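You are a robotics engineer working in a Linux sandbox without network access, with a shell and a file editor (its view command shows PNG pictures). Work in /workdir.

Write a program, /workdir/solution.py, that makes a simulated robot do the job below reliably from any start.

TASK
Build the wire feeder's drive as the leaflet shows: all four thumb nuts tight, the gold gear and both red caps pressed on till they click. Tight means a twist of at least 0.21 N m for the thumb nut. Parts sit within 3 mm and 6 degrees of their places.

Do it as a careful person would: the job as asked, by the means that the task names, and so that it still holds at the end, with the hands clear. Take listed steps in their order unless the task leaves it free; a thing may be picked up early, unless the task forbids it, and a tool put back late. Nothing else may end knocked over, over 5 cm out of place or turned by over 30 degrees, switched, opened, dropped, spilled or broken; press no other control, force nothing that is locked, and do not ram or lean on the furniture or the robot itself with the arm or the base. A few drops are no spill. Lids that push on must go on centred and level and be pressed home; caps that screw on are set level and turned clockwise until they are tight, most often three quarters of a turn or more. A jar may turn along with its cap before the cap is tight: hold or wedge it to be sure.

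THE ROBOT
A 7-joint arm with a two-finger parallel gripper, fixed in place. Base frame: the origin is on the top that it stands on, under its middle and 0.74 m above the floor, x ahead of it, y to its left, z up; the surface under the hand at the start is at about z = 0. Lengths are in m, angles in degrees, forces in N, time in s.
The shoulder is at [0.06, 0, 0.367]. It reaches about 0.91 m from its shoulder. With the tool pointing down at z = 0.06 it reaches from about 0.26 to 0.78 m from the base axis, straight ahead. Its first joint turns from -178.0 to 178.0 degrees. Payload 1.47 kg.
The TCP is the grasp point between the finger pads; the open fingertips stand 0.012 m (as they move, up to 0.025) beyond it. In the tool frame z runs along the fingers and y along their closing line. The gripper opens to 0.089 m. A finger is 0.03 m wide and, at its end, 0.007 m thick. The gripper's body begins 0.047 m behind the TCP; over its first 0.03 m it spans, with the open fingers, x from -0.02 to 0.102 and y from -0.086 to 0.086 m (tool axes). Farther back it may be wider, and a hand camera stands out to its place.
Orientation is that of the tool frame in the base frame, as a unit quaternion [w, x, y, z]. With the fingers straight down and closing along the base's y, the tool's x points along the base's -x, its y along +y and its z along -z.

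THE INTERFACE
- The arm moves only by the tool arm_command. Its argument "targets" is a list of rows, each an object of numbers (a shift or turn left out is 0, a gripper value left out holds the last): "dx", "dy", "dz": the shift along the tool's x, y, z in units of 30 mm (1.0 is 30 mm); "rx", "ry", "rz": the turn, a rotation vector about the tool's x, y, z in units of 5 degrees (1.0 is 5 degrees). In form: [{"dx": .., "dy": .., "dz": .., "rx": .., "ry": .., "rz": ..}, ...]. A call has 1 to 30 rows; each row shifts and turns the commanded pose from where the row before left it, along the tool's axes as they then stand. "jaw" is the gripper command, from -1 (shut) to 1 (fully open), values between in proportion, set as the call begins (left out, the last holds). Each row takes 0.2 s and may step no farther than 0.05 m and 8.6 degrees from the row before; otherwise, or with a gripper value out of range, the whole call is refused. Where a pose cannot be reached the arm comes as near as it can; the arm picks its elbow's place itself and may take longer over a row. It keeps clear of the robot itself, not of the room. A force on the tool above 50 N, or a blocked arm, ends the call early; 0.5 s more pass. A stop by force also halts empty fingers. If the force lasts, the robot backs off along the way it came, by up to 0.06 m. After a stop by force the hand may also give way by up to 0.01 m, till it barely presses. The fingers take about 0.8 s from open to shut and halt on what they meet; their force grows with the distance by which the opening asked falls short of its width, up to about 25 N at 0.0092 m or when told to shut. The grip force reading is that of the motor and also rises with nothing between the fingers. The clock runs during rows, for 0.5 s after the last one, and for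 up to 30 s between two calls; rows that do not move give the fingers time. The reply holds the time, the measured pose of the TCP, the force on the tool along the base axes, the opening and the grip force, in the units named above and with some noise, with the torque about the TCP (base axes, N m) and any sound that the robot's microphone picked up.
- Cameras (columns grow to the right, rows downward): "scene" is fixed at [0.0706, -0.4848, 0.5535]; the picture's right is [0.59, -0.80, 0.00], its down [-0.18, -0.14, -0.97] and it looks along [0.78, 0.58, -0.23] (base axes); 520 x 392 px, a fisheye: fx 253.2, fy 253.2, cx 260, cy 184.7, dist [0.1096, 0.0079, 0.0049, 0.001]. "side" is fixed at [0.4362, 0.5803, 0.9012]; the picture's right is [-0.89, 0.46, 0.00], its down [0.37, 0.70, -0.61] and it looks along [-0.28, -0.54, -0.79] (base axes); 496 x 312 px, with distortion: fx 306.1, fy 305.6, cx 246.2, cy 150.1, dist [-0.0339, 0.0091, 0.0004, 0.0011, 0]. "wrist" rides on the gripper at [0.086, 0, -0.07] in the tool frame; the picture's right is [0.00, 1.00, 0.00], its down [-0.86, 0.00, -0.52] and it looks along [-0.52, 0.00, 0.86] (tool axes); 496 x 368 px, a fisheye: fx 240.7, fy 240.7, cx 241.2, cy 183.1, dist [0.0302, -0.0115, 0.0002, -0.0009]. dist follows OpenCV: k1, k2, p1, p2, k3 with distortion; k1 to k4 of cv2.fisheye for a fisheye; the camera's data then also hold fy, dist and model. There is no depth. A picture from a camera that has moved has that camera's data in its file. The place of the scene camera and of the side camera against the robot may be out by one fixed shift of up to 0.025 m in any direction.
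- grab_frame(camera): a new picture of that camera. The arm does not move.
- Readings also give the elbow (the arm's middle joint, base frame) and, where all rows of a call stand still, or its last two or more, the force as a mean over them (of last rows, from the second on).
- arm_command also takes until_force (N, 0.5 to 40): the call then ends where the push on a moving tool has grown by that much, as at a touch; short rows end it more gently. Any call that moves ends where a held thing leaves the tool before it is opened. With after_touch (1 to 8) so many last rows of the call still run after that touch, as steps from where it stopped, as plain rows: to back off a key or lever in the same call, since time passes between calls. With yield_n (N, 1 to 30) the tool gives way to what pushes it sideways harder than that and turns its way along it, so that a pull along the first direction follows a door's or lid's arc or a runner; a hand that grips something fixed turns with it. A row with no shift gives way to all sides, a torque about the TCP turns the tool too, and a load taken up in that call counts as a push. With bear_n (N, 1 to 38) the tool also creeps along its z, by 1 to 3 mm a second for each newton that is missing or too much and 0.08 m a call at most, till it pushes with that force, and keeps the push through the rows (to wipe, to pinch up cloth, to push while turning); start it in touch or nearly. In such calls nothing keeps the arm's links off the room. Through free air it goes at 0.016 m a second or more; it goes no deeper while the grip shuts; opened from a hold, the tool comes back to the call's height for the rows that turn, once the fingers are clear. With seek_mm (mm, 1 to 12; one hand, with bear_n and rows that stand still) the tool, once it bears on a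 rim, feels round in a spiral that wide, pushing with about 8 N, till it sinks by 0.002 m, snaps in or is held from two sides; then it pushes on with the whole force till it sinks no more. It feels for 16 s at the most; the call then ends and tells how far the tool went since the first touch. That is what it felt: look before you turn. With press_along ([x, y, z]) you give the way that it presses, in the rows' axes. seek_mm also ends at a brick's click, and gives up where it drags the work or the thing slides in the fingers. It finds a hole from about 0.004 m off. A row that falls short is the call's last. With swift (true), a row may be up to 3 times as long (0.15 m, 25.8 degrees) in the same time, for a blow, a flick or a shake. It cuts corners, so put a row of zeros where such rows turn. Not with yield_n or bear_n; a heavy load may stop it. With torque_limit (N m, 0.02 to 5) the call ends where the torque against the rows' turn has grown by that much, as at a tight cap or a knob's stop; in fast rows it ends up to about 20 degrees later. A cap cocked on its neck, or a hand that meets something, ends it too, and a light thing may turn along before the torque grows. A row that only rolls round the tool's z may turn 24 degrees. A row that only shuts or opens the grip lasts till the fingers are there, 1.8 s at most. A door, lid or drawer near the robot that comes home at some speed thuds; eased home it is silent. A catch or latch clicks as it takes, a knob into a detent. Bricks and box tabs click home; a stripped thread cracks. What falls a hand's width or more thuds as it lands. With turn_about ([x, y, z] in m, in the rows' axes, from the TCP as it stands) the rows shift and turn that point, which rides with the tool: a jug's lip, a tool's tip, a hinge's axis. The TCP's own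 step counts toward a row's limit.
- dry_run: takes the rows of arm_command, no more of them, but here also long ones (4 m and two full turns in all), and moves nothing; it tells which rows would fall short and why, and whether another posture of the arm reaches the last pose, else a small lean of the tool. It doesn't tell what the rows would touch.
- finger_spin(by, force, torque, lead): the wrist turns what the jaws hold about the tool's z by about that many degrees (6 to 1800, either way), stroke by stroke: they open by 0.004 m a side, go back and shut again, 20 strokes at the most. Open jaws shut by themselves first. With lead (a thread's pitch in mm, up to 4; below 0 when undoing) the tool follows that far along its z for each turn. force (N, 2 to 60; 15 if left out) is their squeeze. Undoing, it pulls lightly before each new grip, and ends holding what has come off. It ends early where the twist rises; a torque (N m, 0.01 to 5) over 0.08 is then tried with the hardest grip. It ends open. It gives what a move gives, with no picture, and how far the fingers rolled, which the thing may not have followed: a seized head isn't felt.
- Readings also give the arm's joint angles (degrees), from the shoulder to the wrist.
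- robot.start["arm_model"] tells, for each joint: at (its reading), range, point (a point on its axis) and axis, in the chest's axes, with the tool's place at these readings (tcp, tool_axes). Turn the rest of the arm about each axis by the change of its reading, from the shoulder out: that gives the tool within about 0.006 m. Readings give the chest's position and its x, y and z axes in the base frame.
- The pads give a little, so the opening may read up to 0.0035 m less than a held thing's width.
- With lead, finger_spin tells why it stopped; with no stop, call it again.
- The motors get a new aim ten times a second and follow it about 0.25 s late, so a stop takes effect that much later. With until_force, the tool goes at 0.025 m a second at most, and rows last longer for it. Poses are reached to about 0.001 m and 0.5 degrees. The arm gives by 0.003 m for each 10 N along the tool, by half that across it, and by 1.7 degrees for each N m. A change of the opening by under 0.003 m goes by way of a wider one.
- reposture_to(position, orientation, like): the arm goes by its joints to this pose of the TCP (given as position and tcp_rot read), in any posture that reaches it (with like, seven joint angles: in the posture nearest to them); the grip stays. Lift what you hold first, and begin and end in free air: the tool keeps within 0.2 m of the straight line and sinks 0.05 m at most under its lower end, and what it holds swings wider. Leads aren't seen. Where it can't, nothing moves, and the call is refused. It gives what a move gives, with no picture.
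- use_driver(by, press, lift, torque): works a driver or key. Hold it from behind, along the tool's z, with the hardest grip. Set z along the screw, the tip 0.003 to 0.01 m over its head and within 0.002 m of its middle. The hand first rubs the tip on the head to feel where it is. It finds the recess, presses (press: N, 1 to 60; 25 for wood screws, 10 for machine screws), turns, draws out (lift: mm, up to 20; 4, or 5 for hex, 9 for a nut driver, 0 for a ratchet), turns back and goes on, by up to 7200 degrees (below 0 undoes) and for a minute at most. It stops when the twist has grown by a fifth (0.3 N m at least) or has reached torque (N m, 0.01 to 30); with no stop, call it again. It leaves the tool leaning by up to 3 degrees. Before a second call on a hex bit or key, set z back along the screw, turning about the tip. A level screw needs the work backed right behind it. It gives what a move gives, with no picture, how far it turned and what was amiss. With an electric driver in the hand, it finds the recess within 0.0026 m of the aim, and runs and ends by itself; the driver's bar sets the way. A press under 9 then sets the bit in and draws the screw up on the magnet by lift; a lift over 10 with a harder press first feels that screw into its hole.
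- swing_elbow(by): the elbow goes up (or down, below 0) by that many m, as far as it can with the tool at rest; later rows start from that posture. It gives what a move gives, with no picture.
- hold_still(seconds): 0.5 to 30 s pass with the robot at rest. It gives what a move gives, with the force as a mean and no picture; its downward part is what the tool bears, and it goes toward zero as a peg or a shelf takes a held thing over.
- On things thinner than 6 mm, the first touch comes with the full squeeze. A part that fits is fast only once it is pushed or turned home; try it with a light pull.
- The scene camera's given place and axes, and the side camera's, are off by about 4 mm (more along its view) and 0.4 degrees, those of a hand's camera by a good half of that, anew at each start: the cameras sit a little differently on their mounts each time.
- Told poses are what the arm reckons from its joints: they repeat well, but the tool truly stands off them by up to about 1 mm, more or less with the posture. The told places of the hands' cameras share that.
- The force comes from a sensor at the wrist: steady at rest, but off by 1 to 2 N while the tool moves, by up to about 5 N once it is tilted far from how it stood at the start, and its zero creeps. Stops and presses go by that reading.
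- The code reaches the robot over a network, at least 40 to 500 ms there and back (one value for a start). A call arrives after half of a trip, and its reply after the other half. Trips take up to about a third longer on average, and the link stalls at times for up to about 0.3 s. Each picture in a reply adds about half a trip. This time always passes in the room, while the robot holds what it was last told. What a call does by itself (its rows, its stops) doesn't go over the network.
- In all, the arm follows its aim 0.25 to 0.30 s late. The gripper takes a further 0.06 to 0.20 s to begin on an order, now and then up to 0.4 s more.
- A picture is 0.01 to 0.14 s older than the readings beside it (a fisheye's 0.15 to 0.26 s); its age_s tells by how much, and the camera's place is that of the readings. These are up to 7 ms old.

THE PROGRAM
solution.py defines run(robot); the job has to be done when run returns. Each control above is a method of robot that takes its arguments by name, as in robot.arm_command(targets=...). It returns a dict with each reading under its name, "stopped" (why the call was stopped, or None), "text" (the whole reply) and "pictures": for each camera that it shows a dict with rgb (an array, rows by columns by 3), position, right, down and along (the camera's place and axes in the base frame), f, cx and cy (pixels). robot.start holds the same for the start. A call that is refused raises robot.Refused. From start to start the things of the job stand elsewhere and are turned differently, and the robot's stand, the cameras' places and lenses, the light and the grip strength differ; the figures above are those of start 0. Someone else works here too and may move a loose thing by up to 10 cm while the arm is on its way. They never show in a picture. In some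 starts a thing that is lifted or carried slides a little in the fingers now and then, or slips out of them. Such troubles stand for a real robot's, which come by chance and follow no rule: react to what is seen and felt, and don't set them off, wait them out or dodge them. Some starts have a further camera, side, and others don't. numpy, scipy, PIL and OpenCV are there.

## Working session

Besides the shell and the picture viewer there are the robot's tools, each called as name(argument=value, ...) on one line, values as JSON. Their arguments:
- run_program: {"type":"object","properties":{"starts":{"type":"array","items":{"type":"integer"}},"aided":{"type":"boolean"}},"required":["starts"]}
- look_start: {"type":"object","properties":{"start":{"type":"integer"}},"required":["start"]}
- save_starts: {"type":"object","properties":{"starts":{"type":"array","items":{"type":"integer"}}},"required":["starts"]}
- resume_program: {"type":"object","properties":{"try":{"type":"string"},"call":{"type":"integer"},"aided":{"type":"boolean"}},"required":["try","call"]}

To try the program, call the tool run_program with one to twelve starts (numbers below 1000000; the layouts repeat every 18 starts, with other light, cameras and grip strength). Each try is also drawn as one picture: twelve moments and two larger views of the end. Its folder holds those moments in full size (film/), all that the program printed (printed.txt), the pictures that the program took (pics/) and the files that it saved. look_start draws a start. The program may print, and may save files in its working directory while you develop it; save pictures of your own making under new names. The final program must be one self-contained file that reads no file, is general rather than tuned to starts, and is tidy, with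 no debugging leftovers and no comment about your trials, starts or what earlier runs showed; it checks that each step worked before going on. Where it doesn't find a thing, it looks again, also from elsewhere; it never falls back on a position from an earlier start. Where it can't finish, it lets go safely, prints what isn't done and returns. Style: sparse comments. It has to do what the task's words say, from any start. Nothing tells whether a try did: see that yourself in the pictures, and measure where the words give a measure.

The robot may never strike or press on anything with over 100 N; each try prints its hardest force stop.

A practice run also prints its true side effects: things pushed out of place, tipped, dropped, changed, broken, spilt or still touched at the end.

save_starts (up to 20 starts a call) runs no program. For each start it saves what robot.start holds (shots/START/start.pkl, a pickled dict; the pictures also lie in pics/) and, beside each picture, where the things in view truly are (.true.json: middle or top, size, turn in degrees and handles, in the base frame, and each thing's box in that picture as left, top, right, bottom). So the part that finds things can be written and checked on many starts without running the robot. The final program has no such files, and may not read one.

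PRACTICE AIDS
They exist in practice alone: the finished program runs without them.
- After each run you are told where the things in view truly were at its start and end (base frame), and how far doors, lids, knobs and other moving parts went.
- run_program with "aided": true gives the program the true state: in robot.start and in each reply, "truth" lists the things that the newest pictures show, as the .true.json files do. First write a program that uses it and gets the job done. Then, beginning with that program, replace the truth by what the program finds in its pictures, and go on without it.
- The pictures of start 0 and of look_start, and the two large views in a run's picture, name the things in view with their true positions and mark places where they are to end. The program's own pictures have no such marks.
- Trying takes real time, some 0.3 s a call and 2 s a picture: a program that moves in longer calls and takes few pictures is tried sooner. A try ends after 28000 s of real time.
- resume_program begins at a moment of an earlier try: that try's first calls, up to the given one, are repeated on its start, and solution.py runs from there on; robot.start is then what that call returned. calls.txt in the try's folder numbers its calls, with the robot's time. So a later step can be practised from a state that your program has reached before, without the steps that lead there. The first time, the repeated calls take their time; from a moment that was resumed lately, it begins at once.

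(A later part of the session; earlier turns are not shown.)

```bash
cd /workdir && cat src/f_find.py
```

```text
# ---------------------------------------------------------------- finding parts

PLAUSIBLE, LIKELY, SURE = 0.36, 0.47, 0.58
GREYS = ("black", "steel", "white")
FAMILIES = (("red",), ("green",), ("blue",), ("yellow",), GREYS)


class Sight:
    """A view sorted into the colours of the parts."""

    def __init__(self, view, tint, screen):
        self.view, self.screen = view, screen
        self.mask = view.unblocked(screen)
        difference = against_bench(view, tint, self.mask)
        warm, green, self.light = np.moveaxis(difference, 2, 0).copy()
        self.unlike = unlike_bench(difference)
        self.contrast = np.exp(self.light / 2)[..., None] * np.dstack([warm, 2 * green, 1 - np.exp(-self.light / 2)])
        glare = ramp(view.smooth[..., :2].min(2), 200, 240)
        golden = warm - green + 0.25 * glare
        self.layers = {"yellow": ramp(green, 0.03, 0.09) * ramp(golden, 0.2, 0.32),
                       "green": ramp(green, 0.06, 0.18) * ramp(golden, 0.15, 0.05),
                       "red": ramp(-green, 0.1, 0.22) * ramp(warm, 0.3, 0.5),
                       "blue": ramp(-warm, 0.15, 0.35)}
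        coloured = cv2.dilate(np.maximum.reduce(list(self.layers.values())), disc(1))
        grey = np.maximum(self.unlike, ramp(-self.light, 0.7, 1.1)) * (1 - coloured)
        self.layers["black"] = grey * ramp(self.light, 0.2, 0.05)
        metal, creamy = grey * (0.4 + 0.6 * ramp(self.light, -0.4, -0.1)), ramp(blur(green, 1.5), -0.014, 0.002)
        self.layers["steel"] = metal * (1 - 0.4 * creamy)
        self.layers["white"] = metal * (0.6 + 0.4 * creamy)

    def pixel_size(self, point):
        return norm(point - self.view.eye) / self.view.focal[0]

    def seen(self, points):
        return sample(self.mask, self.view.project(points)).mean()

    def worth(self, point):
        steepness = self.view.eye[2] / norm(point - self.view.eye)
        return self.seen(Grid(point, 25, 5).points) ** 3 * steepness / self.pixel_size(point)


class Patch:
    """A sight round a point, laid flat, on which poses are rated at many shifts at once."""

    def __init__(self, sight, grid, colour, neighbours=Shape()):
        self.eye, self.grid = sight.view.eye, grid
        pixels = sight.view.project(grid.points)
        mask = sample(sight.mask, pixels)
        mask.flat[neighbours.hides(self.eye, 2 * grid.points.reshape(-1, 3) - self.eye)] = 0
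        own = sample(sight.layers[colour], pixels)
        self.inside = mask * (2 * own - 1)
        self.outside = mask * (1 - own - np.maximum(own, sample(sight.unlike, pixels)))
        self.mask, self.light, self.contrast = mask, sample(sight.light, pixels), sample(sight.contrast, pixels)
        self.softness = np.hypot(1.1 * sight.pixel_size(grid.points[grid.count, grid.count]) / grid.cell, 0.5)
        down, right = np.gradient(blur(sample(sight.view.log, pixels), 0.8), axis=(0, 1))
        slopes = np.array([norm(right * np.sin(a) - down * np.cos(a)) for a in np.arange(8) * np.pi / 8])
        slopes = np.maximum(slopes - 0.5 * np.roll(slopes, 4, 0), 0)
        self.edges = (mask * slopes / (slopes + 0.06) + 0.3 * (1 - mask)).astype(np.float32)

    def rate(self, shape, pose, reach):
        """How well the colour and the edges agree, for each shift of up to reach cells."""
        def gather(image, *index):
            windows = np.lib.stride_tricks.sliding_window_view(image, (2 * reach + 1,) * 2, (-2, -1))
            rows, columns = (np.clip(i - reach, 0, windows.shape[-3] - 1) for i in index[-2:])
            return windows[(*index[:-2], rows, columns)].sum(0) / max(len(rows), 1)

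        def spread_over(area):
            rows, columns = np.nonzero(area)
            chosen = (np.arange(min(120, len(rows))) * 0.618034 % 1 * len(rows)).astype(int)
            return rows[chosen], columns[chosen]

        eye = apply(inv(pose), self.eye)
        body, hole = np.zeros((2, *self.inside.shape), np.uint8)
        for (own, half, _), corners in zip(shape.solids, shape.corners):
            hull = cv2.convexHull(np.int32(16 * self.grid.cells(apply(pose, corners), self.eye)))
            is_hole = half[2] == 0 and not shape.core.hides(eye, [own[:3, 3]])[0]
            cv2.fillConvexPoly(hole if is_hole else body, hull, 1, shift=4)
        inside = spread_over(cv2.erode(body, disc(1)) > hole)
        ring = spread_over(cv2.dilate(body, disc(1 + 4 / self.grid.cell)) > body)
        colour = gather(self.inside, *inside) + gather(self.outside, *ring)
        if hole.any():
            colour -= 0.5 * ramp(gather(self.light, *inside) - gather(self.light, *spread_over(hole)), 0.1, -0.1)

        edges = shape.edges(4, eye)
        edges = edges[~shape.core.hides(eye, edges[:, :3])]
        cells = self.grid.cells(apply(pose, edges[:, :3]), self.eye)
        along = self.grid.cells(apply(pose, edges[:, :3] + edges[:, 3:]), self.eye) - cells
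        bins = np.rint(atan(along[:, 1], along[:, 0]) / 22.5).astype(int) % 8
        return colour / 2, gather(self.edges, bins, *np.rint(cells.T[::-1]).astype(int))

    def explain(self, kind, pose):
        """The share of the contrast in and round its silhouette that the part accounts for."""
        cells = self.grid.cells(apply(pose, kind.corners), self.eye)[:, ::-1]
        window = tuple(slice(max(0, int(low) - 6), max(9, int(high) + 8)) for low, high in zip(cells.min(0), cells.max(0)))
        points = self.grid.points[window]
        layers = kind.shape.at(pose).paint(self.eye, points.reshape(-1, 3)).reshape(-1, *points.shape[:2])
        layers[-1] *= kind is ARM
        used = cv2.dilate(layers[0], disc(6 / self.grid.cell)) * self.mask[window] > 0.99
        if used.sum() < 40:
            return 0.0
        shadow = blur(layers[0], 4 / self.grid.cell) * (1 - layers[0])
        mix = np.array([blur(layer, self.softness)[used] for layer in (*layers, shadow, 1 - layers[0])]).T
        seen = blur(self.contrast[window], 0.5)[used]
        rest = seen - mix @ np.linalg.solve(mix.T @ mix + 0.5 * np.eye(len(mix.T)), mix.T @ seen)
        return 1 - np.sqrt((rest.var(0).sum() + 3e-4) / (seen.var(0).sum() + 3e-4))


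def identify(sights, point, kinds, fallen, known, neighbours):
    """The part, of those kinds, that best explains the pictures near a point."""
    sights = sorted(sights, key=lambda sight: -sight.worth(point))[:3]
    sights = [sight for sight in sights if sight.worth(point) >= 0.4 * sights[0].worth(point)]
    views, pixel = [sight.view for sight in sights], sights[0].pixel_size(point)
    grid = Grid(point, 85, np.clip(0.7 * pixel, 1.2, 2))
    reach, screen = int(20 / grid.cell), sights[0].screen.near(point, 150) + neighbours
    patches = {colour: [Patch(sight, grid, colour, neighbours) for sight in sights]
               for colour in {kind.colour for kind in kinds}}

    def rating(kind, pose, cells):
        return np.mean([patch.rate(kind.shape, pose, cells) for patch in patches[kind.colour]], 0)

    def belief(guess):
        return (guess.score - 0.04 * pixel * (lean(guess.pose) > 10) - 0.05 * (lean(guess.pose) > 170)
                + max((thing.lead for thing in known if thing.matches(guess)), default=0))

    def fitted(kind, pose):
        pose, support = fit_flat(views, kind.shape, pose, (3, 2, 2), screen)
        explained = np.mean([patch.explain(kind, pose) for patch in patches[kind.colour]])
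        score = rating(kind, pose, 0).ravel() @ (0.27, 0.2) + 0.53 * explained
        return Thing(kind, pose, score + 0.3 * (support - 0.6) * (kind is CAP))

    guesses = []
    for kind in kinds:
        for rest in ((0, 0, 0), *(kind.tipped if kind in fallen else ())):
            best = {}
            for yaw in range(0, 360 if any(rest) and rest != ON_HEAD else kind.period or 1, 6 if kind is ARM else 12):
                pose = shift(*point[:2]) @ turn(z=yaw) @ kind.resting(turn(*rest))
                _, score, _, cell = cv2.minMaxLoc(rating(kind, pose, reach).sum(0))
                if score > best.get(yaw // 90, Thing(kind, pose, -9)).score:
                    best[yaw // 90] = Thing(kind, shift(*(np.array(cell) - reach) * grid.cell) @ pose, score)
            guesses += best.values()
    guesses.sort(key=lambda guess: 0.2 * (lean(guess.pose) > 10) - guess.score)
    guesses = [fitted(guess.kind, guess.pose) for guess in guesses[:12] if guess.score > guesses[0].score - 0.35]
    guesses += [fitted(guess.kind, guess.pose @ turn(z=180)) for guess in sorted(guesses, key=belief)[-2:]
                if guess.kind.shape is GUIDE and abs(guess.pose[2, 0]) < 0.1]
    best = max(guesses, key=belief)
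    if best.kind is NUT and NUT in fallen and lean(best.pose) < 10:
        # A nut has the same outline either way up; only its collar tells.
        flipped = fitted(NUT, best.upturned)
        if fit_flat(views, COLLAR, flipped.pose, (2,), screen, (0.1, 0.1, 0.1))[1] > 0.47:
            best = flipped
    rival = max((belief(guess) for guess in guesses if not best.matches(guess)), default=0)
    return replace(best, lead=min(belief(best) - rival, 0.1) / max(1, pixel) ** 2)


def seeds(grid, layer, wanted):
    """Points from which to look for parts, each with the score to beat: the peaks, then the rest of each blob."""
    strength = blur(layer, 2)
    peaks = strength >= cv2.dilate(strength, disc(4))
    ranks = (strength + peaks) * (wanted & (strength > 0.3) & (peaks | (layer > 0.8)))
    while ranks.any():
        best = np.unravel_index(ranks.argmax(), ranks.shape)
        yield grid.points[best], PLAUSIBLE if peaks[best] else LIKELY
        cv2.circle(ranks, (int(best[1]), int(best[0])), int(20 / grid.cell), 0, -1)


def find_parts(sights, bench, centre, reach, fallen=(), known=()):
    """The parts on the bench within reach of the centre."""
    grid = Grid((*centre[:2], 14), reach + 40, 4)
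    stacks = [np.dstack([np.maximum.reduce([sight.layers[colour] for colour in family]) for family in FAMILIES])
              for sight in sights]
    layers, _ = grid.blend([sight.view for sight in sights], stacks, [sight.mask for sight in sights])
    wanted = (bench.margin(grid.points) > 12) & (norm(grid.points[..., :2] - centre[:2]) < reach)
    found = []
    for family, layer in zip(FAMILIES, np.moveaxis(layers, 2, 0).copy()):
        kinds = [kind for kind in KINDS if kind.colour in family]
        for point, least in islice(seeds(grid, layer, wanted), 40):
            eye = max(sights, key=lambda sight: sight.worth(point)).view.eye
            neighbours = union(thing.shape for thing in found if thing.score > SURE).near(point, 70).grown(1)
            if neighbours.grown(2).hides(eye, [2 * point - eye])[0]:
                continue
            thing = identify(sights, point, kinds, fallen, known, neighbours)
            rivals = [other for other in found if other.shape.distance([thing.middle])[0] < 4]
            if (thing.score > max([least] + [other.score for other in rivals])
                    and max(sight.seen(thing.rim) for sight in sights) > 0.6):
                found = [other for other in found if other not in rivals] + [thing]
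    return found


def find_load(sight, load):
    """How far a held part sits from where it should, across the fingers and along them."""
    view, kind = sight.view, load.kind
    patch = Patch(sight, Grid(apply(view.tool, load.middle), 85, 1.0), kind.colour)

    def fitted(start, spread):
        def slid(x):
            return view.tool @ shift(x[0], 0, start + x[1]) @ load.pose

        x, support = fit([view], kind.shape, lambda x, _: inv(view.pose) @ slid(x), spread, (4, 2, 2))
        return np.sum(patch.rate(kind.shape, slid(x), 0)) + support, x[0], start + x[1]

    slides = [fitted(start, (0.7, 2)) for start in (-6, 4, 8, 12, 16)]
    return max([fitted(0, (2, 0.3))] + [(score - 0.15, x, z) for score, x, z in slides if abs(z) > 3])[1:]


def hole_height(views, pose):
    """How far over its foot the middle guide shows its wire hole, a faint warm dot."""
    side = np.sign(apply(inv(pose), views[0].eye)[0])
    y, z = np.meshgrid(np.arange(-5, 5.1, 0.25), np.arange(3, 36.6, 0.25))
    points = apply(pose, np.dstack([np.full(y.shape, 10 * side), y, z]))
    face = sum(sample(np.float32(view.rgb @ (1, 0, -0.5)), view.project(points)) for view in views)
    dots = (blur(face, 3) - blur(face, 7)) * (np.abs(y) < 1.3) * (np.abs(np.abs(z - z.mean()) - 10) < 2.5)
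    return z.flat[dots.argmax()]


class Assembly:
    """Pictures of the plate, in which parts are found however they lie on what stands there."""

    def __init__(self, views, bench):
        self.views, self.plate, self.random = views, bench.plate, np.random.default_rng(0)
        self.sights = [Sight(view, bench.tint, STAND) for view in views]

    def placer(self, kind, point, cell, standing):
        """A function that shifts a pose to where it agrees best, and marks it down if it floats or sinks in."""
        patches = [Patch(sight, Grid(point, 60 + 20 * cell, cell), kind.colour) for sight in self.sights]
        weight, standing = 0.15 if kind.colour in ("white", "steel") else 0.4, standing.near(point, 70)

        def place(pose, reach):
            colour, edges = np.mean([patch.rate(kind.shape, pose, reach) for patch in patches], 0)
            _, score, _, best = cv2.minMaxLoc(weight * colour + (1 - weight) * edges)
            thing = Thing(kind, shift(*(np.array(best) - reach) * cell) @ pose)
            sunk = np.mean(standing.distance(0.7 * thing.rim + 0.3 * thing.middle) < 0)
            return replace(thing, score=score - 0.7 * sunk - max(0, abs(standing.distance(thing.rim).min()) - 4) / 100)

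        return place

    def refined(self, guess, standing, rounds=80):
        """The best pose that random nudges and a fit of its edges lead to."""
        kind, place = guess.kind, self.placer(guess.kind, guess.middle, 1.5, standing)

        def nudged(x):
            return guess.pose @ shift(*kind.middle + x[:3]) @ turn(*4 * x[3:]) @ shift(*-kind.middle)

        guess = place(guess.pose, 1)
        for spread in np.linspace(5, 1.5, rounds):
            guess = max(guess, place(nudged(self.random.normal(0, spread, 6)), 6))
        x, support = fit(self.views, kind.shape, lambda x, view: inv(view.pose) @ nudged(x), [2.5] * 6, (4, 3, 2, 2),
                         standing.near(guess.middle, 70))
        thing = place(nudged(x), 0)
        return replace(thing, score=0.6 * thing.score + 0.5 * support)

    def stray(self, kind, standing):
        guesses = []
        for point in apply(self.plate, list(product(range(-80, 81, 40), (-45, -5, 35), (10, 20, 30)))):
            place = self.placer(kind, point, 2.5, standing)
            guesses.append(max(place(shift(*point) @ turn(*rotation) @ shift(*-kind.middle), 9)
                               for rotation in Rotation.random(70, self.random).as_rotvec(degrees=True)))
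        return max(self.refined(guess, standing) for guess in sorted(guesses)[-12:])

    def in_place(self, thing, standing):
        seated, moved = self.refined(thing, standing, 0), self.refined(thing, standing)
        return seated, moved
```

```bash
cd /workdir && cat src/b_parts.py src/h_grip.py src/c_body.py
```

```text
# ---------------------------------------------------------------- the kit

@dataclass(eq=False)
class Kind:
    """A kind of part. Its origin is the foot of its bore or body, and it is gripped along its y."""
    name: str
    colour: str
    shape: Shape
    width: float
    tips: float             # height of the fingertips over the foot, when gripped
    travel: float           # how far it sinks from the first touch to its seat
    period: int = 0         # the turn after which it looks the same, 0 if round
    tipped: tuple = ()      # rotation vectors of the other ways in which it can lie
    offset: float = 0.0     # where along its x it is gripped

    @cached_property
    def corners(self):
        return np.vstack(self.shape.corners)

    @cached_property
    def middle(self):
        return (self.corners.min(0) + self.corners.max(0)) / 2

    def resting(self, rotation):
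        """The pose with that rotation which touches z = 0 and has its middle over the origin."""
        x, y, _ = apply(rotation, self.middle)
        return shift(-x, -y, -apply(rotation, self.corners)[:, 2].min()) @ rotation


@dataclass(eq=False)
class Thing:
    kind: Kind
    pose: np.ndarray
    score: float = 1.0
    lead: float = 0.0       # by how much the pictures so far favour it over other readings

    def __lt__(self, other):
        return self.score < other.score

    @property
    def shape(self):
        return self.kind.shape.at(self.pose)

    @property
    def middle(self):
        return apply(self.pose, self.kind.middle)

    @property
    def corners(self):
        return apply(self.pose, self.kind.corners)

    @property
    def rim(self):
        return apply(self.pose, self.kind.shape.edges(8)[:, :3])

    @property
    def on_plate(self):
        return self.middle[2] > PLATE_HEIGHT

    @property
    def upturned(self):
        return self.pose @ shift(*2 * self.kind.middle) @ DOWN

    def matches(self, other):
        return (self.kind is other.kind and self.pose[:3, 2] @ other.pose[:3, 2] > 0.95
                and self.shape.distance(other.corners).max() < 7)


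GUIDE = box(-12, 12, -7, 7, 0, 39.5) + (rod(4.4, 12, 18) + rod(3, 18, 24)).at(shift(z=32) @ turn(y=90))
ON_SIDE, OTHER_SIDE, ON_BACK, ON_NOSE, ON_HEAD = (90, 0, 0), (-90, 0, 0), (0, -90, 0), (0, 68, 0), (180, 0, 0)
OUTLET = Kind("outlet guide", "yellow", GUIDE, 14, 22, 8, 360, (ON_SIDE, OTHER_SIDE, ON_BACK, ON_NOSE, ON_HEAD))
INLET = Kind("inlet guide", "blue", GUIDE, 14, 22, 8, 360, (ON_SIDE, OTHER_SIDE, ON_BACK, ON_NOSE, ON_HEAD))
MIDDLE = Kind("middle guide", "black", box(-10, 10, -7, 7, 0, 39.5), 14, 22, 8, 180, (ON_SIDE, ON_BACK))
DRIVE_GEAR = Kind("drive gear", "yellow", rod(19.7, 0, 12) + rod(9.9, 12, 24) + bore(5.4, 0, 24),
                  20, 14, 20, 0, ((120, 0, 0), ON_SIDE, ON_HEAD))
ROLL_GEAR = Kind("roll gear", "white", rod(19.7, 0, 12) + rod(16, 12, 16) + rod(11, 16, 28) + bore(5.3, 0, 28),
                 22, 18, 42, 0, ((119, 0, 0), ON_SIDE, ON_HEAD))
ARM = Kind("pressure arm", "green", box(-11, 63, -10, 10, 0, 16) + rod(5, 16, 38, 54) + bore(5.4, 0, 16),
           20, 4, 30, 360, (ON_SIDE, OTHER_SIDE, (0, -160, 0)), offset=4)
GROOVED_ROLL = Kind("grooved roll", "steel", rod(19.5, 0, 12) + bore(11.3, 0, 12), 39, 2.5, 26, 0, (ON_SIDE,))
COLLAR = rod(8.5, 0, 4.5)
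NUT = Kind("thumb nut", "yellow", rod(14.2, 4.5, 17) + COLLAR + bore(4.3, 0, 17),
           29, 3.5, 14, 0, ((38, 0, 0), ON_SIDE, ON_HEAD))
PRESSURE_ROLL = Kind("pressure roll", "black", rod(19.5, 0, 12) + bore(5.4, 0, 12),
                     39, 2.5, 22, 0, (ON_SIDE,), offset=6)
CAP = Kind("red cap", "red", rod(8.8, 0, 13.2) + rod(7.2, 13.2, 15.4) + rod(5, 0, 0),
           18, 3.5, 10, 0, (ON_SIDE, ON_HEAD))
KINDS = (OUTLET, INLET, MIDDLE, DRIVE_GEAR, ROLL_GEAR, ARM, GROOVED_ROLL, NUT, PRESSURE_ROLL, CAP)

# The plate's origin is the top of its middle pocket; x runs with the wire, y toward the motor.
PLATE_HEIGHT = 46
POCKETS = union(box(x - half, x + half, -7.5, 7.5, 0, 0) for x, half in ((-78, 12.5), (0, 10.5), (78, 12.5)))
STUDS = rod(5, 0, 20, 0, -41.3) + union(
    rod(5, 0, 28, 34 * s, -20) + rod(4, 28, 42, 34 * s, -20) + rod(5, 0, 16, 84 * s, 40) + rod(4, 16, 30, 84 * s, 40)
    + rod(3, 0, 11, 48.3 * s, 40.5) + rod(3, 0, 11, 58.3 * s, 15.25) for s in (-1, 1))
PLATE = box(-104.8, 104.8, -71.7, 61.7, 0, 0) + POCKETS + STUDS
HOUSING = (box(-105, 105, -72, 62, -12, 0) + box(-92, 92, -60, 50, -PLATE_HEIGHT, -12)
           + box(-114, 114, -12, 12, -PLATE_HEIGHT, 8 - PLATE_HEIGHT)
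           + rod(21, 50, 126).at(shift(z=-24) @ turn(x=-90)))
LEAFLET = box(-212, 212, 0, 2, 0, 308).at(turn(x=-28))
LEAFLET_PROP = box(-212, 212, 60, 280, 0, 110)

STEPS = (
    [(OUTLET, shift(78, 0, -8) @ turn(z=180)), (MIDDLE, shift(0, 0, -8)), (INLET, shift(-78, 0, -8)),
     (DRIVE_GEAR, shift(0, -41.3, 0))]
    + [(ROLL_GEAR, shift(34 * s, -20, 0)) for s in (-1, 1)]
    + [(ARM, shift(84 * s, 40, 0) @ turn(z=atan(-20, -50 * s))) for s in (-1, 1)]
    + [(GROOVED_ROLL, shift(34 * s, -20, 16)) for s in (-1, 1)]
    + [(NUT, shift(34 * s, -20, 28)) for s in (-1, 1)]
    + [(NUT, shift(84 * s, 40, 16)) for s in (-1, 1)]
    + [(PRESSURE_ROLL, shift(34 * s, 20, 16)) for s in (-1, 1)]
    + [(CAP, shift(34 * s, 20, 28)) for s in (-1, 1)])


# ---------------------------------------------------------------- grips

APPROACH = 50
NARROW, RELEASE, WIDE = 4, 6, 12    # how much wider than a part the fingers stand


@dataclass
class Grip:
    tool: np.ndarray            # the tool's pose as it shuts
    held: np.ndarray            # the part's pose in the tool
    width: float
    cost: float
    seat: np.ndarray = None     # the part's pose on the plate; None if it has to be set down and gripped anew
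    opening: float = 0.0

    def __lt__(self, other):
        return self.cost < other.cost

    @property
    def before(self):
        return self.tool @ shift(z=-APPROACH)


def spun(thing):
    return [thing.pose @ turn(z=angle) for angle in range(0, 360, thing.kind.period or 10)]


def holds(kind):
    """The part's poses in the tool with which it can be fitted."""
    return [inv(shift(kind.offset, 0, kind.tips + tip(kind.width)) @ turn(z=flip) @ DOWN)
            for flip in ((0, 180) if kind.offset or kind.period == 360 else (0,))]


def fitting_grips(thing, seats):
    if lean(thing.pose) < 10:
        for seat, pose in product(seats, spun(thing)):
            yield Grip(pose @ inv(seat.held), seat.held, seat.width, seat.cost, seat.seat)


def landing(kind, held):
    """What it costs to set a held part down, upright or else on its side, and the tool's tilt for that."""
    tilts = np.arange(-62, 41, 2)
    x, y, z = -np.outer(held[0, :3], np.sin(np.radians(tilts))) - np.outer(held[2, :3], np.cos(np.radians(tilts)))
    off_upright = atan(np.hypot(x, y), z)
    off_side = atan(np.hypot(x, z), np.abs(y)) if kind.period else off_upright - 90
    costs = np.minimum((3 * off_upright / kind.width) ** 2, 24 + (3 * off_side / kind.width) ** 2) + tilts ** 2 / 500
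    return costs.min(), tilts[costs.argmin()]


def pinches(thing):
    """The level lines along which a part can be pinched: their frame, the width, points of touch, what sticks out."""
    for solid in thing.shape.solids:
        own, half, is_rod = solid
        rest = Shape(other for other in thing.shape.solids if other is not solid).edges(2)[:, :3]
        for way in [turn(z=angle) for angle in range(0, 360, 18 if is_rod else 90)] + [turn(x=90), turn(x=-90)]:
            x, y, z = (own @ way)[:3, 1]
            size = np.abs(half @ way[:3, :3])
            if is_rod:
                size = half * (0, 1, 1) if way[2, 2] > 0.5 else size * (0.7, 1, 0.7)
            if half.min() >= 5 and abs(z) < 0.15:
                face = size * np.array(list(product(np.linspace(-1, 1, 13), [0], np.linspace(-1, 1, 13))))
                yield tool_pose(own[:3, 3], atan(y, x) + 90), 2 * size[1], apply(own @ way, face), rest


def regrips(thing):
    """Grips for bringing a part into the open or standing it up."""
    corners = thing.corners

    def grounded(tips, width):
        lowest = apply(tips, list(product((-15, 15), (-width / 2 - 13, width / 2 + 13), [0])))[:, 2].min()
        return tips @ shift(z=max(0, corners[:, 2].min() + 1.5 - lowest) / tips[2, 2])

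    for (level, width, face, rest), tilt in product(pinches(thing), (-60, -50, -30, -15, 0, 15, 30, 40)):
        centred, options = level @ turn(y=-tilt) @ shift(z=9), []
        cost, later = landing(thing.kind, inv(centred) @ thing.pose)
        up = tool_pose((0, 0, 0), 0, later)[2, :3]
        for aside in range(-20, 21, 4):
            local = inv(grounded(centred @ shift(aside), width))
            touch, snag = apply(local, face), apply(local, rest)
            touch = touch[(np.abs(touch[:, 0]) < 12.5) & (touch[:, 2] < -1.5)]
            snag = (np.abs(snag[:, 0]) < 17) & (np.abs(snag[:, 1]) > width / 2 + 0.5) & (snag[:, 2] < 1.5)
            if len(touch) and (span := norm(np.ptp(touch, axis=0))) > 4 and not snag.any():
                drop = max(0, (apply(local, corners) @ up).min() + 15 * abs(up[0]))
                options.append((40 / span + drop / 3 + (touch[:, 0].mean() / 7) ** 2, aside))
        for (flaw, aside), roll in product(sorted(options)[:1 if tilt else 5], (0, -8, 8, -16, 16)):
            tips = grounded(centred @ shift(aside) @ turn(x=roll), width)
            if -apply(inv(tips), face)[:, 2].min() > abs(roll) * width / 45:
                yield Grip(tips @ shift(z=-tip(width)), inv(tips @ turn(x=-roll) @ shift(z=-tip(width))) @ thing.pose,
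                           width, cost + flaw + tilt ** 2 / 500 + abs(roll) / 2.5 + ((width - 25) / 15) ** 2)


# ---------------------------------------------------------------- the robot's body

OPEN, ALOFT, NEAR = 88.8, 205, 282
SHOULDER, CAMERA = np.array([60.0, 0, 367]), np.array([86.0, 0, -70])
AXES = np.eye(3)[[2, 1, 2, 1, 2, 1, 2]]
LINKS = np.array([[0, 0, 0], [0, 0, 0], [52.5, 0, 293], [-77.5, 0, 342.5], [0, 0, 0], [-76, 0, 246.8], [0, 0, 0]])
LIMITS = np.array([[-168, 168], [-110, 112], [-168, 168], [44, 180], [-168, 168], [-92, 170], [-168, 168.0]])
LEEWAY = np.array([5, 4, 5, 1, 5, 2, 6])
RANGES = {0: (NEAR - 3, 999), 1: (0, 480), -1: (0, 480)}   # how far from the first joint each side is used
STAND = (box(-150, 141, -128, 215, 70, 104) + rod(116, 0, 70) + rod(60, 104, 430, 60)
         + rod(40, 104, 1000, -105, 175))


def tip(gap):
    """How far the fingertips stand beyond the TCP."""
    return np.sqrt(55 ** 2 - (35.465 - (OPEN - gap) / 2) ** 2) - 30.04


def gripper(gap):
    end, inner = tip(gap), gap / 2
    finger = (box(-15, 15, inner, inner + 7.3, end - 17, end) + box(-15, 15, inner, inner + 12.5, end - 40, end - 17)
              + box(-16, 16, inner, inner + 20, end - 54, end - 40)
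              + box(-18, 18, inner + 2, inner + 43, -80, end - 54))
    return finger + finger.at(turn(z=180)) + box(-27, 27, -56, 56, -90, -47)


@lru_cache
def hand_points(gap):
    """Points on the hand's surface, in the tool frame."""
    fingers = gripper(gap)
    rest = (rod(44, -150, -90) + rod(44, -200, -150) + box(-62, -30, -25, 25, -135, -90)
            + box(72, 116, -22, 22, -107, -63) + box(35, 90, -15, 15, -135, -95))
    points = fingers.edges(4)[:, :3]
    return np.vstack([points[points[:, 2] > tip(gap) - 41], fingers.edges(14)[:, :3], *fingers.corners,
                      rest.edges(20)[:, :3], *rest.corners[2:]])


def room(poses, gap, obstacles, load=None):
    """The least distance of the hand and its load from the obstacles, less an allowance for all but the fingers."""
    points = hand_points(round(gap))
    allowance = 6 * ramp(tip(gap) - points[:, 2], 30, 70)
    if load:
        points, allowance = np.vstack([points, load.rim]), np.r_[allowance, np.full(len(load.rim), 2)]
    return min((obstacles.near(pose[:3, 3], 230).distance(apply(pose, points)) - allowance).min() for pose in poses)


def azimuth(point):
    return atan(point[1] - SHOULDER[1], point[0] - SHOULDER[0])


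def radius(point):
    return norm(point[:2] - SHOULDER[:2])


def polar(bearing, distance, height, twist=0.0, roll=0.0, tilt=0.0):
    """A tool pose round the first joint; at twist 0 the camera stands outward."""
    return (shift(*SHOULDER[:2]) @ turn(z=bearing) @ shift(distance, 0, height)
            @ turn(roll, tilt) @ turn(z=twist) @ DOWN)


def unpolar(pose):
    bearing = azimuth(pose[:3, 3])
    local = turn(z=-bearing) @ pose @ DOWN
    axis = np.array([-local[1, 2], local[0, 2]])
    leaning = axis / max(norm(axis), 1e-9) * atan(norm(axis), local[2, 2])
    return np.array([bearing, radius(pose[:3, 3]), pose[2, 3], heading(turn(*-leaning) @ local), *leaning])


def sweep(*corners):
    """Polar coordinates, one row of the arm apart, that lead from the first corner through the others."""
    way = []
    for start, end in zip(corners, corners[1:]):
        change = end - start
        length = norm(change[:3] * [np.radians(max(start[1], end[1])), 1, 1])
        leaning = np.radians(max(norm(start[4:]), norm(end[4:])))
        turning = np.hypot(change[0] + change[3], norm(change[4:]) + leaning * abs(change[0]))
        way += list(np.linspace(start, end, 1 + int(np.ceil(max(length / 46, turning / 7.5) - 1e-3)))[1:])
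    return way


def chain(joints):
    """The tool's pose, and each joint's place and axis."""
    pose, places, axes = shift(*SHOULDER), [], []
    for angle, axis, link in zip(joints, AXES, LINKS):
        places.append(pose[:3, 3])
        axes.append(pose[:3, :3] @ axis)
        pose = pose @ turn(*angle * axis) @ shift(*link)
    return pose @ turn(z=180), np.array(places), np.array(axes)


def jacobian(pose, places, axes):
    return np.hstack([np.cross(axes, pose[:3, 3] - places) / 300, axes])


def agility(joints):
    """Near zero where axes line up, so that the tool can't be steered finely."""
    return np.linalg.svd(jacobian(*chain(joints)), compute_uv=False)[-1]


def track(joints, poses):
    """The joint angles with which the arm would follow the poses, or None where it can't."""
    path = [np.array(joints, float)]
    low, high = np.minimum(LIMITS[:, 0], path[0] - LEEWAY), np.maximum(LIMITS[:, 1], path[0] + LEEWAY)
    for goal in poses:
        joints = path[-1]
        for _ in range(20):
            pose, places, axes = chain(joints)
            error = np.r_[(goal - pose)[:3, 3] / 300, cv2.Rodrigues(goal[:3, :3] @ pose[:3, :3].T)[0][:, 0]]
            if norm(error) < 0.003:
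                break
            slopes = jacobian(pose, places, axes)
            change = np.degrees(slopes @ np.linalg.solve(slopes.T @ slopes + 2e-4 * np.eye(6), error))
            joints = joints + change / max(1, np.abs(change).max() / 20)
        if norm(error) >= 0.003 or (joints < low).any() or (joints > high).any():
            return None
        path.append(joints)
    return path


def gate(side, bearing, twist=0.0):
    """The pose and joints at which the arm takes up a posture.

    Side 0 has the elbow up. Sides 1 and -1 have it to the left or right, with the wrist
    turned over, which reaches close to the stand.
    """
    if side:
        pose = polar(bearing, 330, 255, twist)
        joints = [bearing + 66 * side, 63, -103 * side, 129, -119 * side, -82, 116 * side - twist]
    else:
        pose, joints = polar(bearing, NEAR, ALOFT, twist), [bearing, -24, 0, 163, 0, 41, -twist]
    path = track(np.clip(joints, *LIMITS.T), [pose])
    return pose, path and path[-1]


def strain(side, joints):
    """Above zero where the joints have strayed from a side's posture."""
    if side:
        return max(abs(joints[4] + 95 * side) - 47, joints[5] + 20, 15 - joints[1], joints[3] - 172 - 13 * side)
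    return abs(joints[4]) - 75


def arm_room(joints, obstacles):
    """The least distance of the arm's links from the obstacles."""
    _, places, _ = chain(joints)
    elbow, wrist = places[3], places[4]
    return obstacles.distance(np.vstack([np.linspace(elbow, wrist, 6), 0.3 * SHOULDER + 0.7 * elbow])).min() - 58
```

```bash
cd /workdir && cat src/g_arm.py; cat dev/trace.py dev/onplate.py dev/stress.py
```

```text
# ---------------------------------------------------------------- moving the arm

class Trouble(Exception):
    """A step went wrong; another try may mend it."""


def row(step):
    values = np.r_[step[:3, 3] / 30, rotvec(step) / 5].round(5)
    return dict(zip(("dx", "dy", "dz", "rx", "ry", "rz"), values.tolist()))


def close_to(pose, other, distance, angle):
    error = inv(pose) @ other
    return norm(error[:3, 3]) < distance and norm(rotvec(error)) < angle


def raised(pose, height):
    return shift(z=max(0, height - pose[2, 3])) @ pose


def line(start, end, step=45.0):
    change = inv(start) @ end
    count = int(max(norm(change[:3, 3]) / step, norm(rotvec(change)) / 7.5)) + 1
    return [start @ shift(*change[:3, 3] * i / count) @ turn(*rotvec(change) * i / count) for i in range(1, count + 1)]


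def between(start, end, share):
    """Joint angles on the way from one posture to another, with the tool kept aloft."""
    joints = start + min(1, share) * (end - start)
    for _ in range(8):
        pose, places, axes = chain(joints)
        if pose[2, 3] > ALOFT - 2:
            break
        rise = np.cross(axes, pose[:3, 3] - places)[:, 2] * (0, min(start[5], end[5]) < 0, 0, 1, 0, 0, 0)
        joints = joints + np.clip(np.degrees(rise * (ALOFT - pose[2, 3]) / (rise @ rise)), -8, 8)
    return joints


class Arm:
    """The robot, with the pose that its rows start from and the part that it holds."""

    def __init__(self, robot):
        self.robot, self.mount = robot, np.eye(4)
        self.obstacles, self.ground, self.dead_ends = STAND, Shape(), []
        self.load, self.width, self.clicked = None, 0.0, False
        self.read(robot.start)

    @property
    def side(self):
        return min((1, -1, 0), key=lambda side: max(10, strain(side, self.joints)))

    @property
    def holds(self):
        return self.gap > self.width - 5 and self.squeeze > 3

    def read(self, reply, aim=None):
        w, x, y, z = reply["tcp_rot"]
        self.pose = self.aim = shift(*1000 * np.array(reply["position"]))
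        self.pose[:3, :3] = Rotation.from_quat([x, y, z, w]).as_matrix()
        self.joints, self.gap = np.array(reply["joint angles"], float), 1000 * reply["finger_gap"]
        self.twist, self.squeeze, self.stopped = reply["wrist_torque"][2], reply["gripper_force"], reply.get("stopped")
        self.clicked |= any(sound in str(reply.get("heard")) for sound in ("snap", "click"))
        if aim is not None and close_to(self.pose, aim, 2, 1):
            error = inv(self.pose) @ aim
            self.aim = self.pose @ shift(*0.8 * error[:3, 3]) @ turn(*0.8 * rotvec(error))
        if self.load and not self.holds:
            raise Trouble(f"the {self.load.kind.name} slipped out of the fingers")

    def follow(self, poses, gap=None, **options):
        """Runs through the poses and tells whether it got to the last."""
        if gap is not None:
            options["jaw"] = float(np.clip(2 * gap / OPEN - 1, -1, 1))
        for first in range(0, len(poses), 30):
            batch = poses[first:first + 30]
            rows = [row(inv(a) @ b) for a, b in zip([self.aim] + batch, batch)]
            self.read(self.robot.arm_command(targets=rows, **options), batch[-1])
            if self.stopped or not close_to(self.pose, batch[-1], 6, 3):
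                return False
        return True

    def travel(self, poses, gap=None):
        if not self.follow(poses, gap):
            self.dead_ends.append((self.side, poses[-1]))
            raise Trouble("the arm fell short of its aim")

    def move(self, goal, gap=None):
        self.travel(line(self.aim, goal), gap)

    def feel(self, goal, force=5, gap=None):
        """Moves gently toward the goal and tells whether it touched something."""
        self.follow([self.aim] * 2 * (gap is not None) + line(self.aim, goal, 10), gap, until_force=force)
        return bool(self.stopped)

    def press(self, force, rows=3, **options):
        self.follow([self.aim] * rows, bear_n=force, **options)

    def grip(self, gap):
        self.follow([self.aim], gap)

    def look(self):
        self.read(self.robot.hold_still(seconds=0.5))
        return View(self.robot.grab_frame(camera="wrist")["pictures"]["wrist"], self.pose, self.gap, self.mount)

    def swing(self, joints):
        """Goes by the joints, in hops that get shorter where the robot refuses one."""
        start, done = self.joints, 0
        hop = 1.001 / (1 + np.abs(joints - start)[:6].max() // 42)
        while done < 1:
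            stop = between(start, joints, done + hop)
            pose = chain(stop)[0]
            x, y, z, w = Rotation.from_matrix(pose[:3, :3]).as_quat().tolist()
            try:
                self.read(self.robot.reposture_to(position=(pose[:3, 3] / 1000).tolist(), orientation=[w, x, y, z],
                                                  like=stop.tolist()), pose)
            except self.robot.Refused:
                if (hop := 0.7 * hop) < 0.02:
                    raise
                continue
            if np.abs(self.joints - stop).max() > 40:
                raise Trouble("the arm didn't take up its posture")
            done += hop

    def postures(self, side, joints, poses):
        """The joints along the poses, if the arm can follow them clear of the obstacles, keeping to a given side."""
        nearest, farthest = RANGES.get(side, (0, 999))
        if not nearest < radius(apply(poses[-1], (0, 0, -120))) < farthest:
            return None
        path = track(joints, poses)
        if not path or min(arm_room(q, self.obstacles) for q in path[:0:-2]) < 0:
            return None
        if side == 0 and agility(path[-1]) < 0.19:
            return None
        if side is not None and max(strain(side, q) for q in path) > max(0, strain(side, joints) + 3):
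            return None
        return path

    def reaches(self, pose):
        end = unpolar(pose)
        for side in (0, -1, 1):
            start, joints = gate(side, end[0])
            poses = [polar(*where) for where in np.linspace(unpolar(start), end, 6)]
            if joints is not None and self.postures(side, joints, poses):
                return True
        return False

    def leg(self, side, pose, joints, goals, gap):
        """Poses that lead to the first goal, as low as is safe, if the arm can go on to the other goals."""
        if any(side == other and close_to(goals[0], end, 20, 15) for other, end in self.dead_ends):
            return None
        start, end = unpolar(pose), unpolar(goals[0])
        end[3] = start[3] + joints[6] - wrap(start[3] + joints[6] - end[3])
        everything = self.obstacles + self.ground
        least = min(0, room([pose, goals[0]], gap, self.obstacles, self.load) - 1)
        for lane in (0, 300, 350):
            detour = [np.array([where[0], lane, where[2], where[3], 0, 0]) for where in (start, end) if lane]
            way = np.array([start] + sweep(start, *detour, end))
            if not self.postures(side, joints, [polar(*where) for where in way[::3]] + goals):
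                continue
            for where in way:
                while (free := room([polar(*where)], gap, everything, self.load)) < 11 and where[2] < 260:
                    where[2] += 16 - free
            way[:, 2] = maximum_filter1d(way[:, 2], 3)
            poses = [polar(*where) for where in sweep(start, *way, end)] or goals[:1]
            if room(poses, gap, self.obstacles, self.load) > least and self.postures(side, joints, poses + goals):
                return poses
        return None

    def can_swing(self, start, end, gap):
        """Whether the arm may go from one set of joint angles to another."""
        path = [start] + [between(start, end, share) for share in np.linspace(0.1, 1, 10)]
        return (room([chain(joints)[0] for joints in path], gap, self.obstacles.grown(15) + self.ground, self.load) > 0
                and min(arm_room(joints, self.obstacles) for joints in path) > 0)

    def route(self, goals, gap):
        """A way to the goals: rows, the gates to pass by the joints, and rows again."""
        if direct := self.leg(self.side, self.aim, self.joints, goals, gap):
            return direct, [], []
        here, there = unpolar(self.aim), unpolar(goals[0])
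        exits = [self.leg(None, self.aim, self.joints, [pose], gap)
                 for pose in (raised(self.aim, ALOFT), polar(here[0], 320, ALOFT, here[3]), raised(self.aim, 140))]
        likely = 1 if there[3] > 45 else -1
        bearings = sorted(range(-80, 81, 20), key=lambda b: (b - here[0]) ** 2 + (b - there[0]) ** 2)
        for side, bearing in product((0, likely, -likely), bearings):
            sides = [side] if side == self.side else list(dict.fromkeys((self.side, 0, side)))
            gates = [(s, *gate(s, bearing, np.clip(there[3], 40 * s - 45, 40 * s + 45))) for s in sides]
            stops = [joints for _, _, joints in gates]
            if any(joints is None for joints in stops) or not (last := self.leg(*gates[-1], goals, gap)):
                continue
            if all(self.can_swing(a, b, gap) for a, b in zip(stops, stops[1:])):
                for first in [self.leg(self.side, self.aim, self.joints, [gates[0][1]], gap)] + exits:
                    if first and self.can_swing(track(self.joints, first)[-1], stops[0], gap):
                        return first, gates, last
        return None

    def go(self, goal, gap=None, then=()):
        """Travels to the goal, in a posture that also reaches the poses in then."""
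        while not (route := self.route([goal, *then], self.gap if gap is None else gap)):
            higher = shift(z=40) @ self.aim
            if higher[2, 3] > 200 or room([higher], self.gap, self.obstacles) < 0 or not self.follow([higher]):
                raise Trouble("the arm found no way")
        first, gates, last = route
        self.travel(first, gap)
        for _, pose, joints in gates:
            if np.abs(self.joints - joints).max() > 15 or not close_to(self.aim, pose, 3, 1):
                self.swing(joints)
        self.travel(last)

    def roll_room(self, direction):
        """How far the hand can roll about its own axis; positive is clockwise from above."""
        side, joints, angle = self.side, self.joints, 0
        least = np.clip(room([self.pose], self.gap, self.obstacles) - 3, 3, 12)
        while direction * (self.joints[6] + angle) < LIMITS[6, 1] - 5:
            pose = self.pose @ turn(z=angle + 10 * direction)
            path = self.postures(None, joints, [pose])
            if (not path or strain(side, path[-1]) > max(0, strain(side, self.joints) + 1)
                    or room([pose], self.gap, self.obstacles) < least):
                break
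            joints, angle = path[-1], angle + 10 * direction
        return angle

    def roll(self, angle, gap, sink=0.0, step=16, **options):
        """Sets the fingers, sinks, and then rolls the hand."""
        count = int(np.ceil(abs(angle) / step))
        lowered = self.aim @ shift(z=sink)
        self.follow([self.aim] * 3 + [lowered @ turn(z=a) for a in np.linspace(0, angle, count + 1)], gap, **options)


# ======== dev tracing (not part of the final program)
import pickle, time, traceback
_F = None
_VIEWS = []
_T = [0.0]
np.set_printoptions(suppress=True, precision=1, linewidth=220)
def say(*a):
    print('%6.1f' % _T[0], *a, file=_F, flush=True)
def _fmt(t):
    return '%s %s yaw %.0f lean %.0f sc %.2f+%.2f' % (t.kind.name, t.middle.round(1), heading(t.pose), lean(t.pose), t.score, t.lead)
class Proxy:
    def __init__(s, r):
        s._r = r; s.start = r.start; s.Refused = r.Refused; s.n = 0
    def __getattr__(s, name):
        def call(**kw):
            s.n += 1
            try:
                o = getattr(s._r, name)(**kw)
            except s._r.Refused as e:
                say('REFUSED', name, e, {k: v for k, v in kw.items() if k != 'targets'}); raise
            if name == 'grab_frame':
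                s.truth = o.get('truth'); say('#%d pic %d' % (s.n, len(_VIEWS))); s.pic = o['pictures']['wrist']; return o
            _T[0] = o['time_s']
            if name == 'hold_still': return o
            a = {k: (round(v, 2) if isinstance(v, float) else v) for k, v in kw.items() if k not in ('targets', 'position', 'orientation', 'like')}
            rows = kw.get('targets', [])
            say('#%d' % s.n, name[:3], len(rows), 'rz%.0f' % (5 * sum(r['rz'] for r in rows)), a or '', (1000 * np.array(o['position'])), 'F', o['force'], 'Tz', o['wrist_torque'][2], 'gap %.1f/%s' % (1000 * o['finger_gap'], o['gripper_force']),
                np.array(o['joint angles']).round().astype(int).tolist(), (o['stopped'] or '')[11:60], o.get('heard') or '', 'SHORT' if 'out of reach' in o['text'] else '')
            return o
        return call
def _wrap(owner, name, after):
    f = getattr(owner, name) if not isinstance(owner, dict) else owner[name]
    def g(*a, **k):
        t = time.process_time(); r = f(*a, **k); after(r, a, time.process_time() - t); return r
    owner.__setitem__(name, g) if isinstance(owner, dict) else setattr(owner, name, g)
_run = run
def run(robot):
    global _F
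    _F = open('out.txt', 'w'); robot = Proxy(robot); job = Job(robot); t0 = time.time()
    _wrap(Arm, 'look', lambda r, a, t: _VIEWS.append(dict(pic=robot.pic, tool=r.tool, gap=a[0].gap, truth=robot.truth, call=robot.n, built=len(job.built), load=a[0].load and (a[0].load.kind.name, a[0].load.pose.copy()))))
    _wrap(globals(), 'find_parts', lambda r, a, t: say('found %.1fs' % t, *['\n         ' + _fmt(x) for x in r]))
    _wrap(globals(), 'find_load', lambda r, a, t: say('load', np.round(r, 1)))
    _wrap(Job, 'calibrate', lambda r, a, t: say('plate', a[1].plate[:3, 3], round(heading(a[1].plate), 2), 'mount', a[0].arm.mount[:3, 3], rotvec(a[0].arm.mount).round(2).tolist()))
    _wrap(Job, 'best_grip', lambda r, a, t: say('grip %.1fs' % t, _fmt(a[1]), r and (unpolar(r.tool).round().tolist(), round(float(r.cost), 1), 'slanted' if r.seat is None else '')))
    _wrap(Job, 'seats', lambda r, a, t: say('===== step', len(job.built), a[1].kind.name, '%.1fs' % t, [(unpolar(g.tool)[:4].round().tolist(), round(float(g.cost), 1)) for g in r]))
    _wrap(Job, 'line_up', lambda r, a, t: say('goal', r[:3, 3], 'plate shift', (r @ job.arm.load.pose - a[1])[:3, 3].round(2).tolist()))
    _wrap(Job, 'lower', lambda r, a, t: say('touch at %.1f' % r))
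    _wrap(Job, 'insert', lambda r, a, t: say('seated', (job.arm.pose - a[1])[:3, 3]))
    _wrap(Job, 'snap', lambda r, a, t: say('seated', (job.arm.pose - a[1])[:3, 3]))
    _wrap(Trouble, '__init__', lambda r, a, t: say('TROUBLE', a[1]))
    try:
        DEV(job) if 'DEV' in globals() else job.build()
        if job.built and robot.start.get('truth') is not None:
            m = job.bench.plate[:3, 3]; job.arm.go(polar(azimuth(m), max(radius(m), NEAR), 190), OPEN); job.arm.look()
            T = robot.truth or [dict(centre=[0, 0, 0], name="", yaw=0)]; E = [0]
            for b in job.built:
                t = min(T, key=lambda t: norm(1000 * np.array(t['centre']) - b.middle) + 99 * (t['name'] != b.kind.name.replace('red', 'roll')))
                e = norm(1000 * np.array(t['centre']) - b.middle)
                y = wrap((t['yaw'] + 180 * (b.kind is OUTLET) - heading(b.pose)) * 360 / b.kind.period) * b.kind.period / 360 if b.kind.period else 0
                if b.kind is NUT and e > 20: continue
                E.append(e)
                if e > 2.5 or abs(y) > 4 or t.get('tilt', 0) % (180 if b.kind in (GROOVED_ROLL, PRESSURE_ROLL) else 360) > 3: print('OFF', b.kind.name, (1000 * np.array(t['centre']) - b.middle), round(y), t.get('tilt'))
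            print('max err %.1f' % max(E))
    except Exception:
        say(traceback.format_exc()); print(traceback.format_exc()[-600:])
    finally:
        pickle.dump(dict(views=_VIEWS, mount=job.arm.mount, plate=job.bench and job.bench.plate), open('log.pkl', 'wb'))
        print('sim %.0f s, real %.0f s, %d calls' % (_T[0], time.time() - t0, robot.n))


def DEV(job):
    import builtins
    rng = np.random.default_rng(int(time.time() * 1000) % 2 ** 31)
    arm, state, log = job.arm, dict(step=int(rng.integers(-1, 12))), []
    line_up, inspect = job.line_up, job.inspect
    def line_up2(seat):
        if state['step'] < len(job.built):
            state['step'] = len(job.built)
            for _ in range(40):
                p = apply(job.bench.plate, (rng.uniform(-85, 85), rng.uniform(-55, 45), 0))
                pose = polar(azimuth(p), radius(p), 70, rng.uniform(-60, 60), tilt=rng.uniform(-35, 10))
                while room([pose], arm.gap + 12, job.standing, arm.load) < 12: pose = shift(z=4) @ pose
                if arm.reaches(pose) and arm.route([shift(z=40) @ pose, pose], arm.gap):
                    arm.go(shift(z=40) @ pose, then=[pose]); arm.move(pose); kind = arm.load.kind
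                    say('DROP', kind.name, 'view', len(_VIEWS)); log.append('|%d' % len(job.built))
                    job.miss(kind); arm.grip(arm.width + 10); arm.move(shift(z=40) @ pose)
                    job.leads[-1] = job.leads[-1] + (job.leads[-1] - seat[:3, 3]) * (1, 1, 0) * 45 / norm(job.leads[-1][:2] - seat[:2, 3])
                    raise Trouble('slipped')
        return line_up(seat)
    job.line_up = line_up2
    job.vain_searches = 9
    _wrap(Job, 'fetch', lambda r, a, t: setattr(job, 'vain_searches', 2))
    _wrap(globals(), 'find_stray', lambda r, a, t: (say('stray %.1fs' % t, len(a[0]), len(_VIEWS), _fmt(r)), log.append('s%.2f' % r.score)))
    def quiet(text, *a, **k):
        if k: builtins.print(text, *a, **k)
        elif text.startswith(('Trying', 'Setting')):
            if 'slipped' not in text: log.append(' '.join(text.split()[-3:]))
        else: builtins.print(text[:60], *a)
    globals()['print'] = quiet
    try: job.build()
    finally:
        globals()['print'] = builtins.print
        from itertools import groupby
        print(' '.join(k + ('x%d' % n if n > 1 else '') for k, n in ((k, len(list(g))) for k, g in groupby(log)))[:600])


def DEV(job):
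    import builtins
    rng = np.random.default_rng(int(time.time() * 1000) % 2 ** 31)
    arm, state, log = job.arm, dict(armed=False, step=-1), []
    travel, line_up, lower = arm.travel, job.line_up, job.lower
    def drop(poses):
        state['armed'] = False; say('DROP', arm.load.kind.name, 'view', len(_VIEWS)); log.append('|%d' % len(job.built))
        load, arm.load = arm.load, None
        arm.follow(poses, arm.width + 8); arm.follow([arm.aim] * 3, 0); arm.load = load; arm.follow([arm.aim])
    def travel2(poses, gap=None):
        if arm.load and state['armed']:
            if state['rows'] < len(poses):
                k = state['rows']
                if k: travel(poses[:k], gap)
                drop(poses[k:k + 3]); poses = poses[k + 3:] or poses[-1:]
            state['rows'] -= len(poses)
        travel(poses, gap)
    def line_up2(seat):
        if state['step'] != len(job.built):
            state['step'] = len(job.built)
            goal = seat @ inv(arm.load.pose); r = arm.route([shift(z=arm.load.kind.travel + HOVER) @ goal, goal], arm.gap)
            if r and rng.random() < 0.5:
                state.update(armed=True, rows=int(rng.random() * max(1, len(r[0]) + len(r[2]) - 3)))
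        try: return line_up(seat)
        finally: state['armed'] = False
    arm.travel, job.line_up = travel2, line_up2
    def quiet(text, *a, **k):
        if k: builtins.print(text, *a, **k)
        elif text.startswith(('Trying', 'Setting')):
            if 'slipped' not in text: log.append(' '.join(text.split()[-3:]))
        else: builtins.print(text[:60], *a)
    globals()['print'] = quiet
    job.build()
    globals()['print'] = builtins.print
    from itertools import groupby
    print(' '.join(k + ('x%d' % n if n > 1 else '') for k, n in ((k, len(list(g))) for k, g in groupby(log)))[:500])
```

```bash
cd /workdir && cat dev/st.py dev/mkstray.py; cat /tmp/p.py; grep -n "def tool_pose" -A5 src/a_geometry.py; diff dev/src_v6/i_job.py src/i_job.py | grep -c '^[<>]'
```

```text
exec(open('/workdir/dev/tl.py').read())
from multiprocessing import Pool
def one(s):
    tag,B,m,ls,name,built,truth=s; k=NAME[name]; built=[Thing(NAME[a],b) for a,b in built]
    A=Assembly([View(l['pic'],l['tool'],l['gap'],m) for l in ls],B); st=B.fixed+union(b.shape for b in built)
    msg='%s %s'%(tag,name[-9:])
    if 's' in sys.argv[1]:
        F=A.stray(k,st); msg+=' %.2f'%F.score
        if truth: msg+=' err %.0f lean %.0f/%d'%(norm(F.middle-truth[0]),lean(F.pose),truth[1])
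        else: msg+=' none'
    if 'g' in sys.argv[1]:
      for b in built:
        if b.kind in (INLET,OUTLET,MIDDLE):
            T=[t for l in ls for t in l['truth'] or [] if NAME[t['name']] is b.kind]
            o=B.fixed+union(c.shape for c in built if c is not b); s,m=A.refined(b,o,0),A.refined(b,o)
            msg+=' | %s t%s %.2f@%.0f %.2f@%.0f'%(b.kind.name[0],T[0].get('tilt',0) if T else '?',s.score,lean(s.pose),m.score,lean(m.pose))
    return msg
with Pool(2) as P: print('\n'.join(P.map(one,[s for s in pickle.load(open('dev/stray.pkl','rb')) if s[0]>=(sys.argv[2:] or [''])[0]],1)))
exec(open('/workdir/dev/tl.py').read())
import re,os
S=[]
for run in sorted(glob.glob('runs/04[2-9]*')+glob.glob('runs/05*')):
    run=os.path.basename(run)
    try: L,V=loadrun(run)
    except Exception: continue
    found=re.findall(r'stray \S+ (\d) (\d+) ([a-z ]+) \[',open(f'runs/{run}/out.txt').read())
    if not found: continue
    B=Bench(V[:9]); B.plate=L['plate']; B.grid.points=None; B.margins=None; last=None
    for n,i,name in found:
        n,i=int(n),int(i); ls=L['views'][i-n:i]; k=NAME[name]
        built=[Thing(NAME[a],b) for a,b in ls[0]['things']] if 'things' in ls[0] else [Thing(a,B.plate@p) for a,p in STEPS[:ls[0]['built']]]
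        T=[t for l in ls for t in l['truth'] or [] if NAME[t['name']] is k and t['centre'][2]>.046 and all(norm(1000*np.array(t['centre'])-b.middle)>3 for b in built if b.kind is k)]
        truth=(1000*np.array(T[0]['centre']),T[0].get('tilt',0)) if T else None
        if (name,str(truth),len(built))!=last: S.append((run[:4]+run[9:]+'/%d'%i,B,L['mount'],ls,name,[(b.kind.name,b.pose) for b in built],truth))
        last=(name,str(truth),len(built))
pickle.dump(S,open('dev/stray.pkl','wb'))
print([(s[0],s[4],s[6] and s[6][1]) for s in S])
import re
def sub(f,a,b,n=1):
    s=open('src/'+f).read(); assert s.count(a)>=1,(f,a); assert n==0 or s.count(a)==n,(f,a,s.count(a)); open('src/'+f,'w').write(s.replace(a,b))
63:def tool_pose(point, yaw, tilt=0.0):
64-    """The camera stands toward yaw from the TCP; a positive tilt lowers it."""
65-    return shift(*point) @ turn(z=yaw) @ turn(y=tilt) @ DOWN
66-
67-
68-def segment(a, b, step):
31
```

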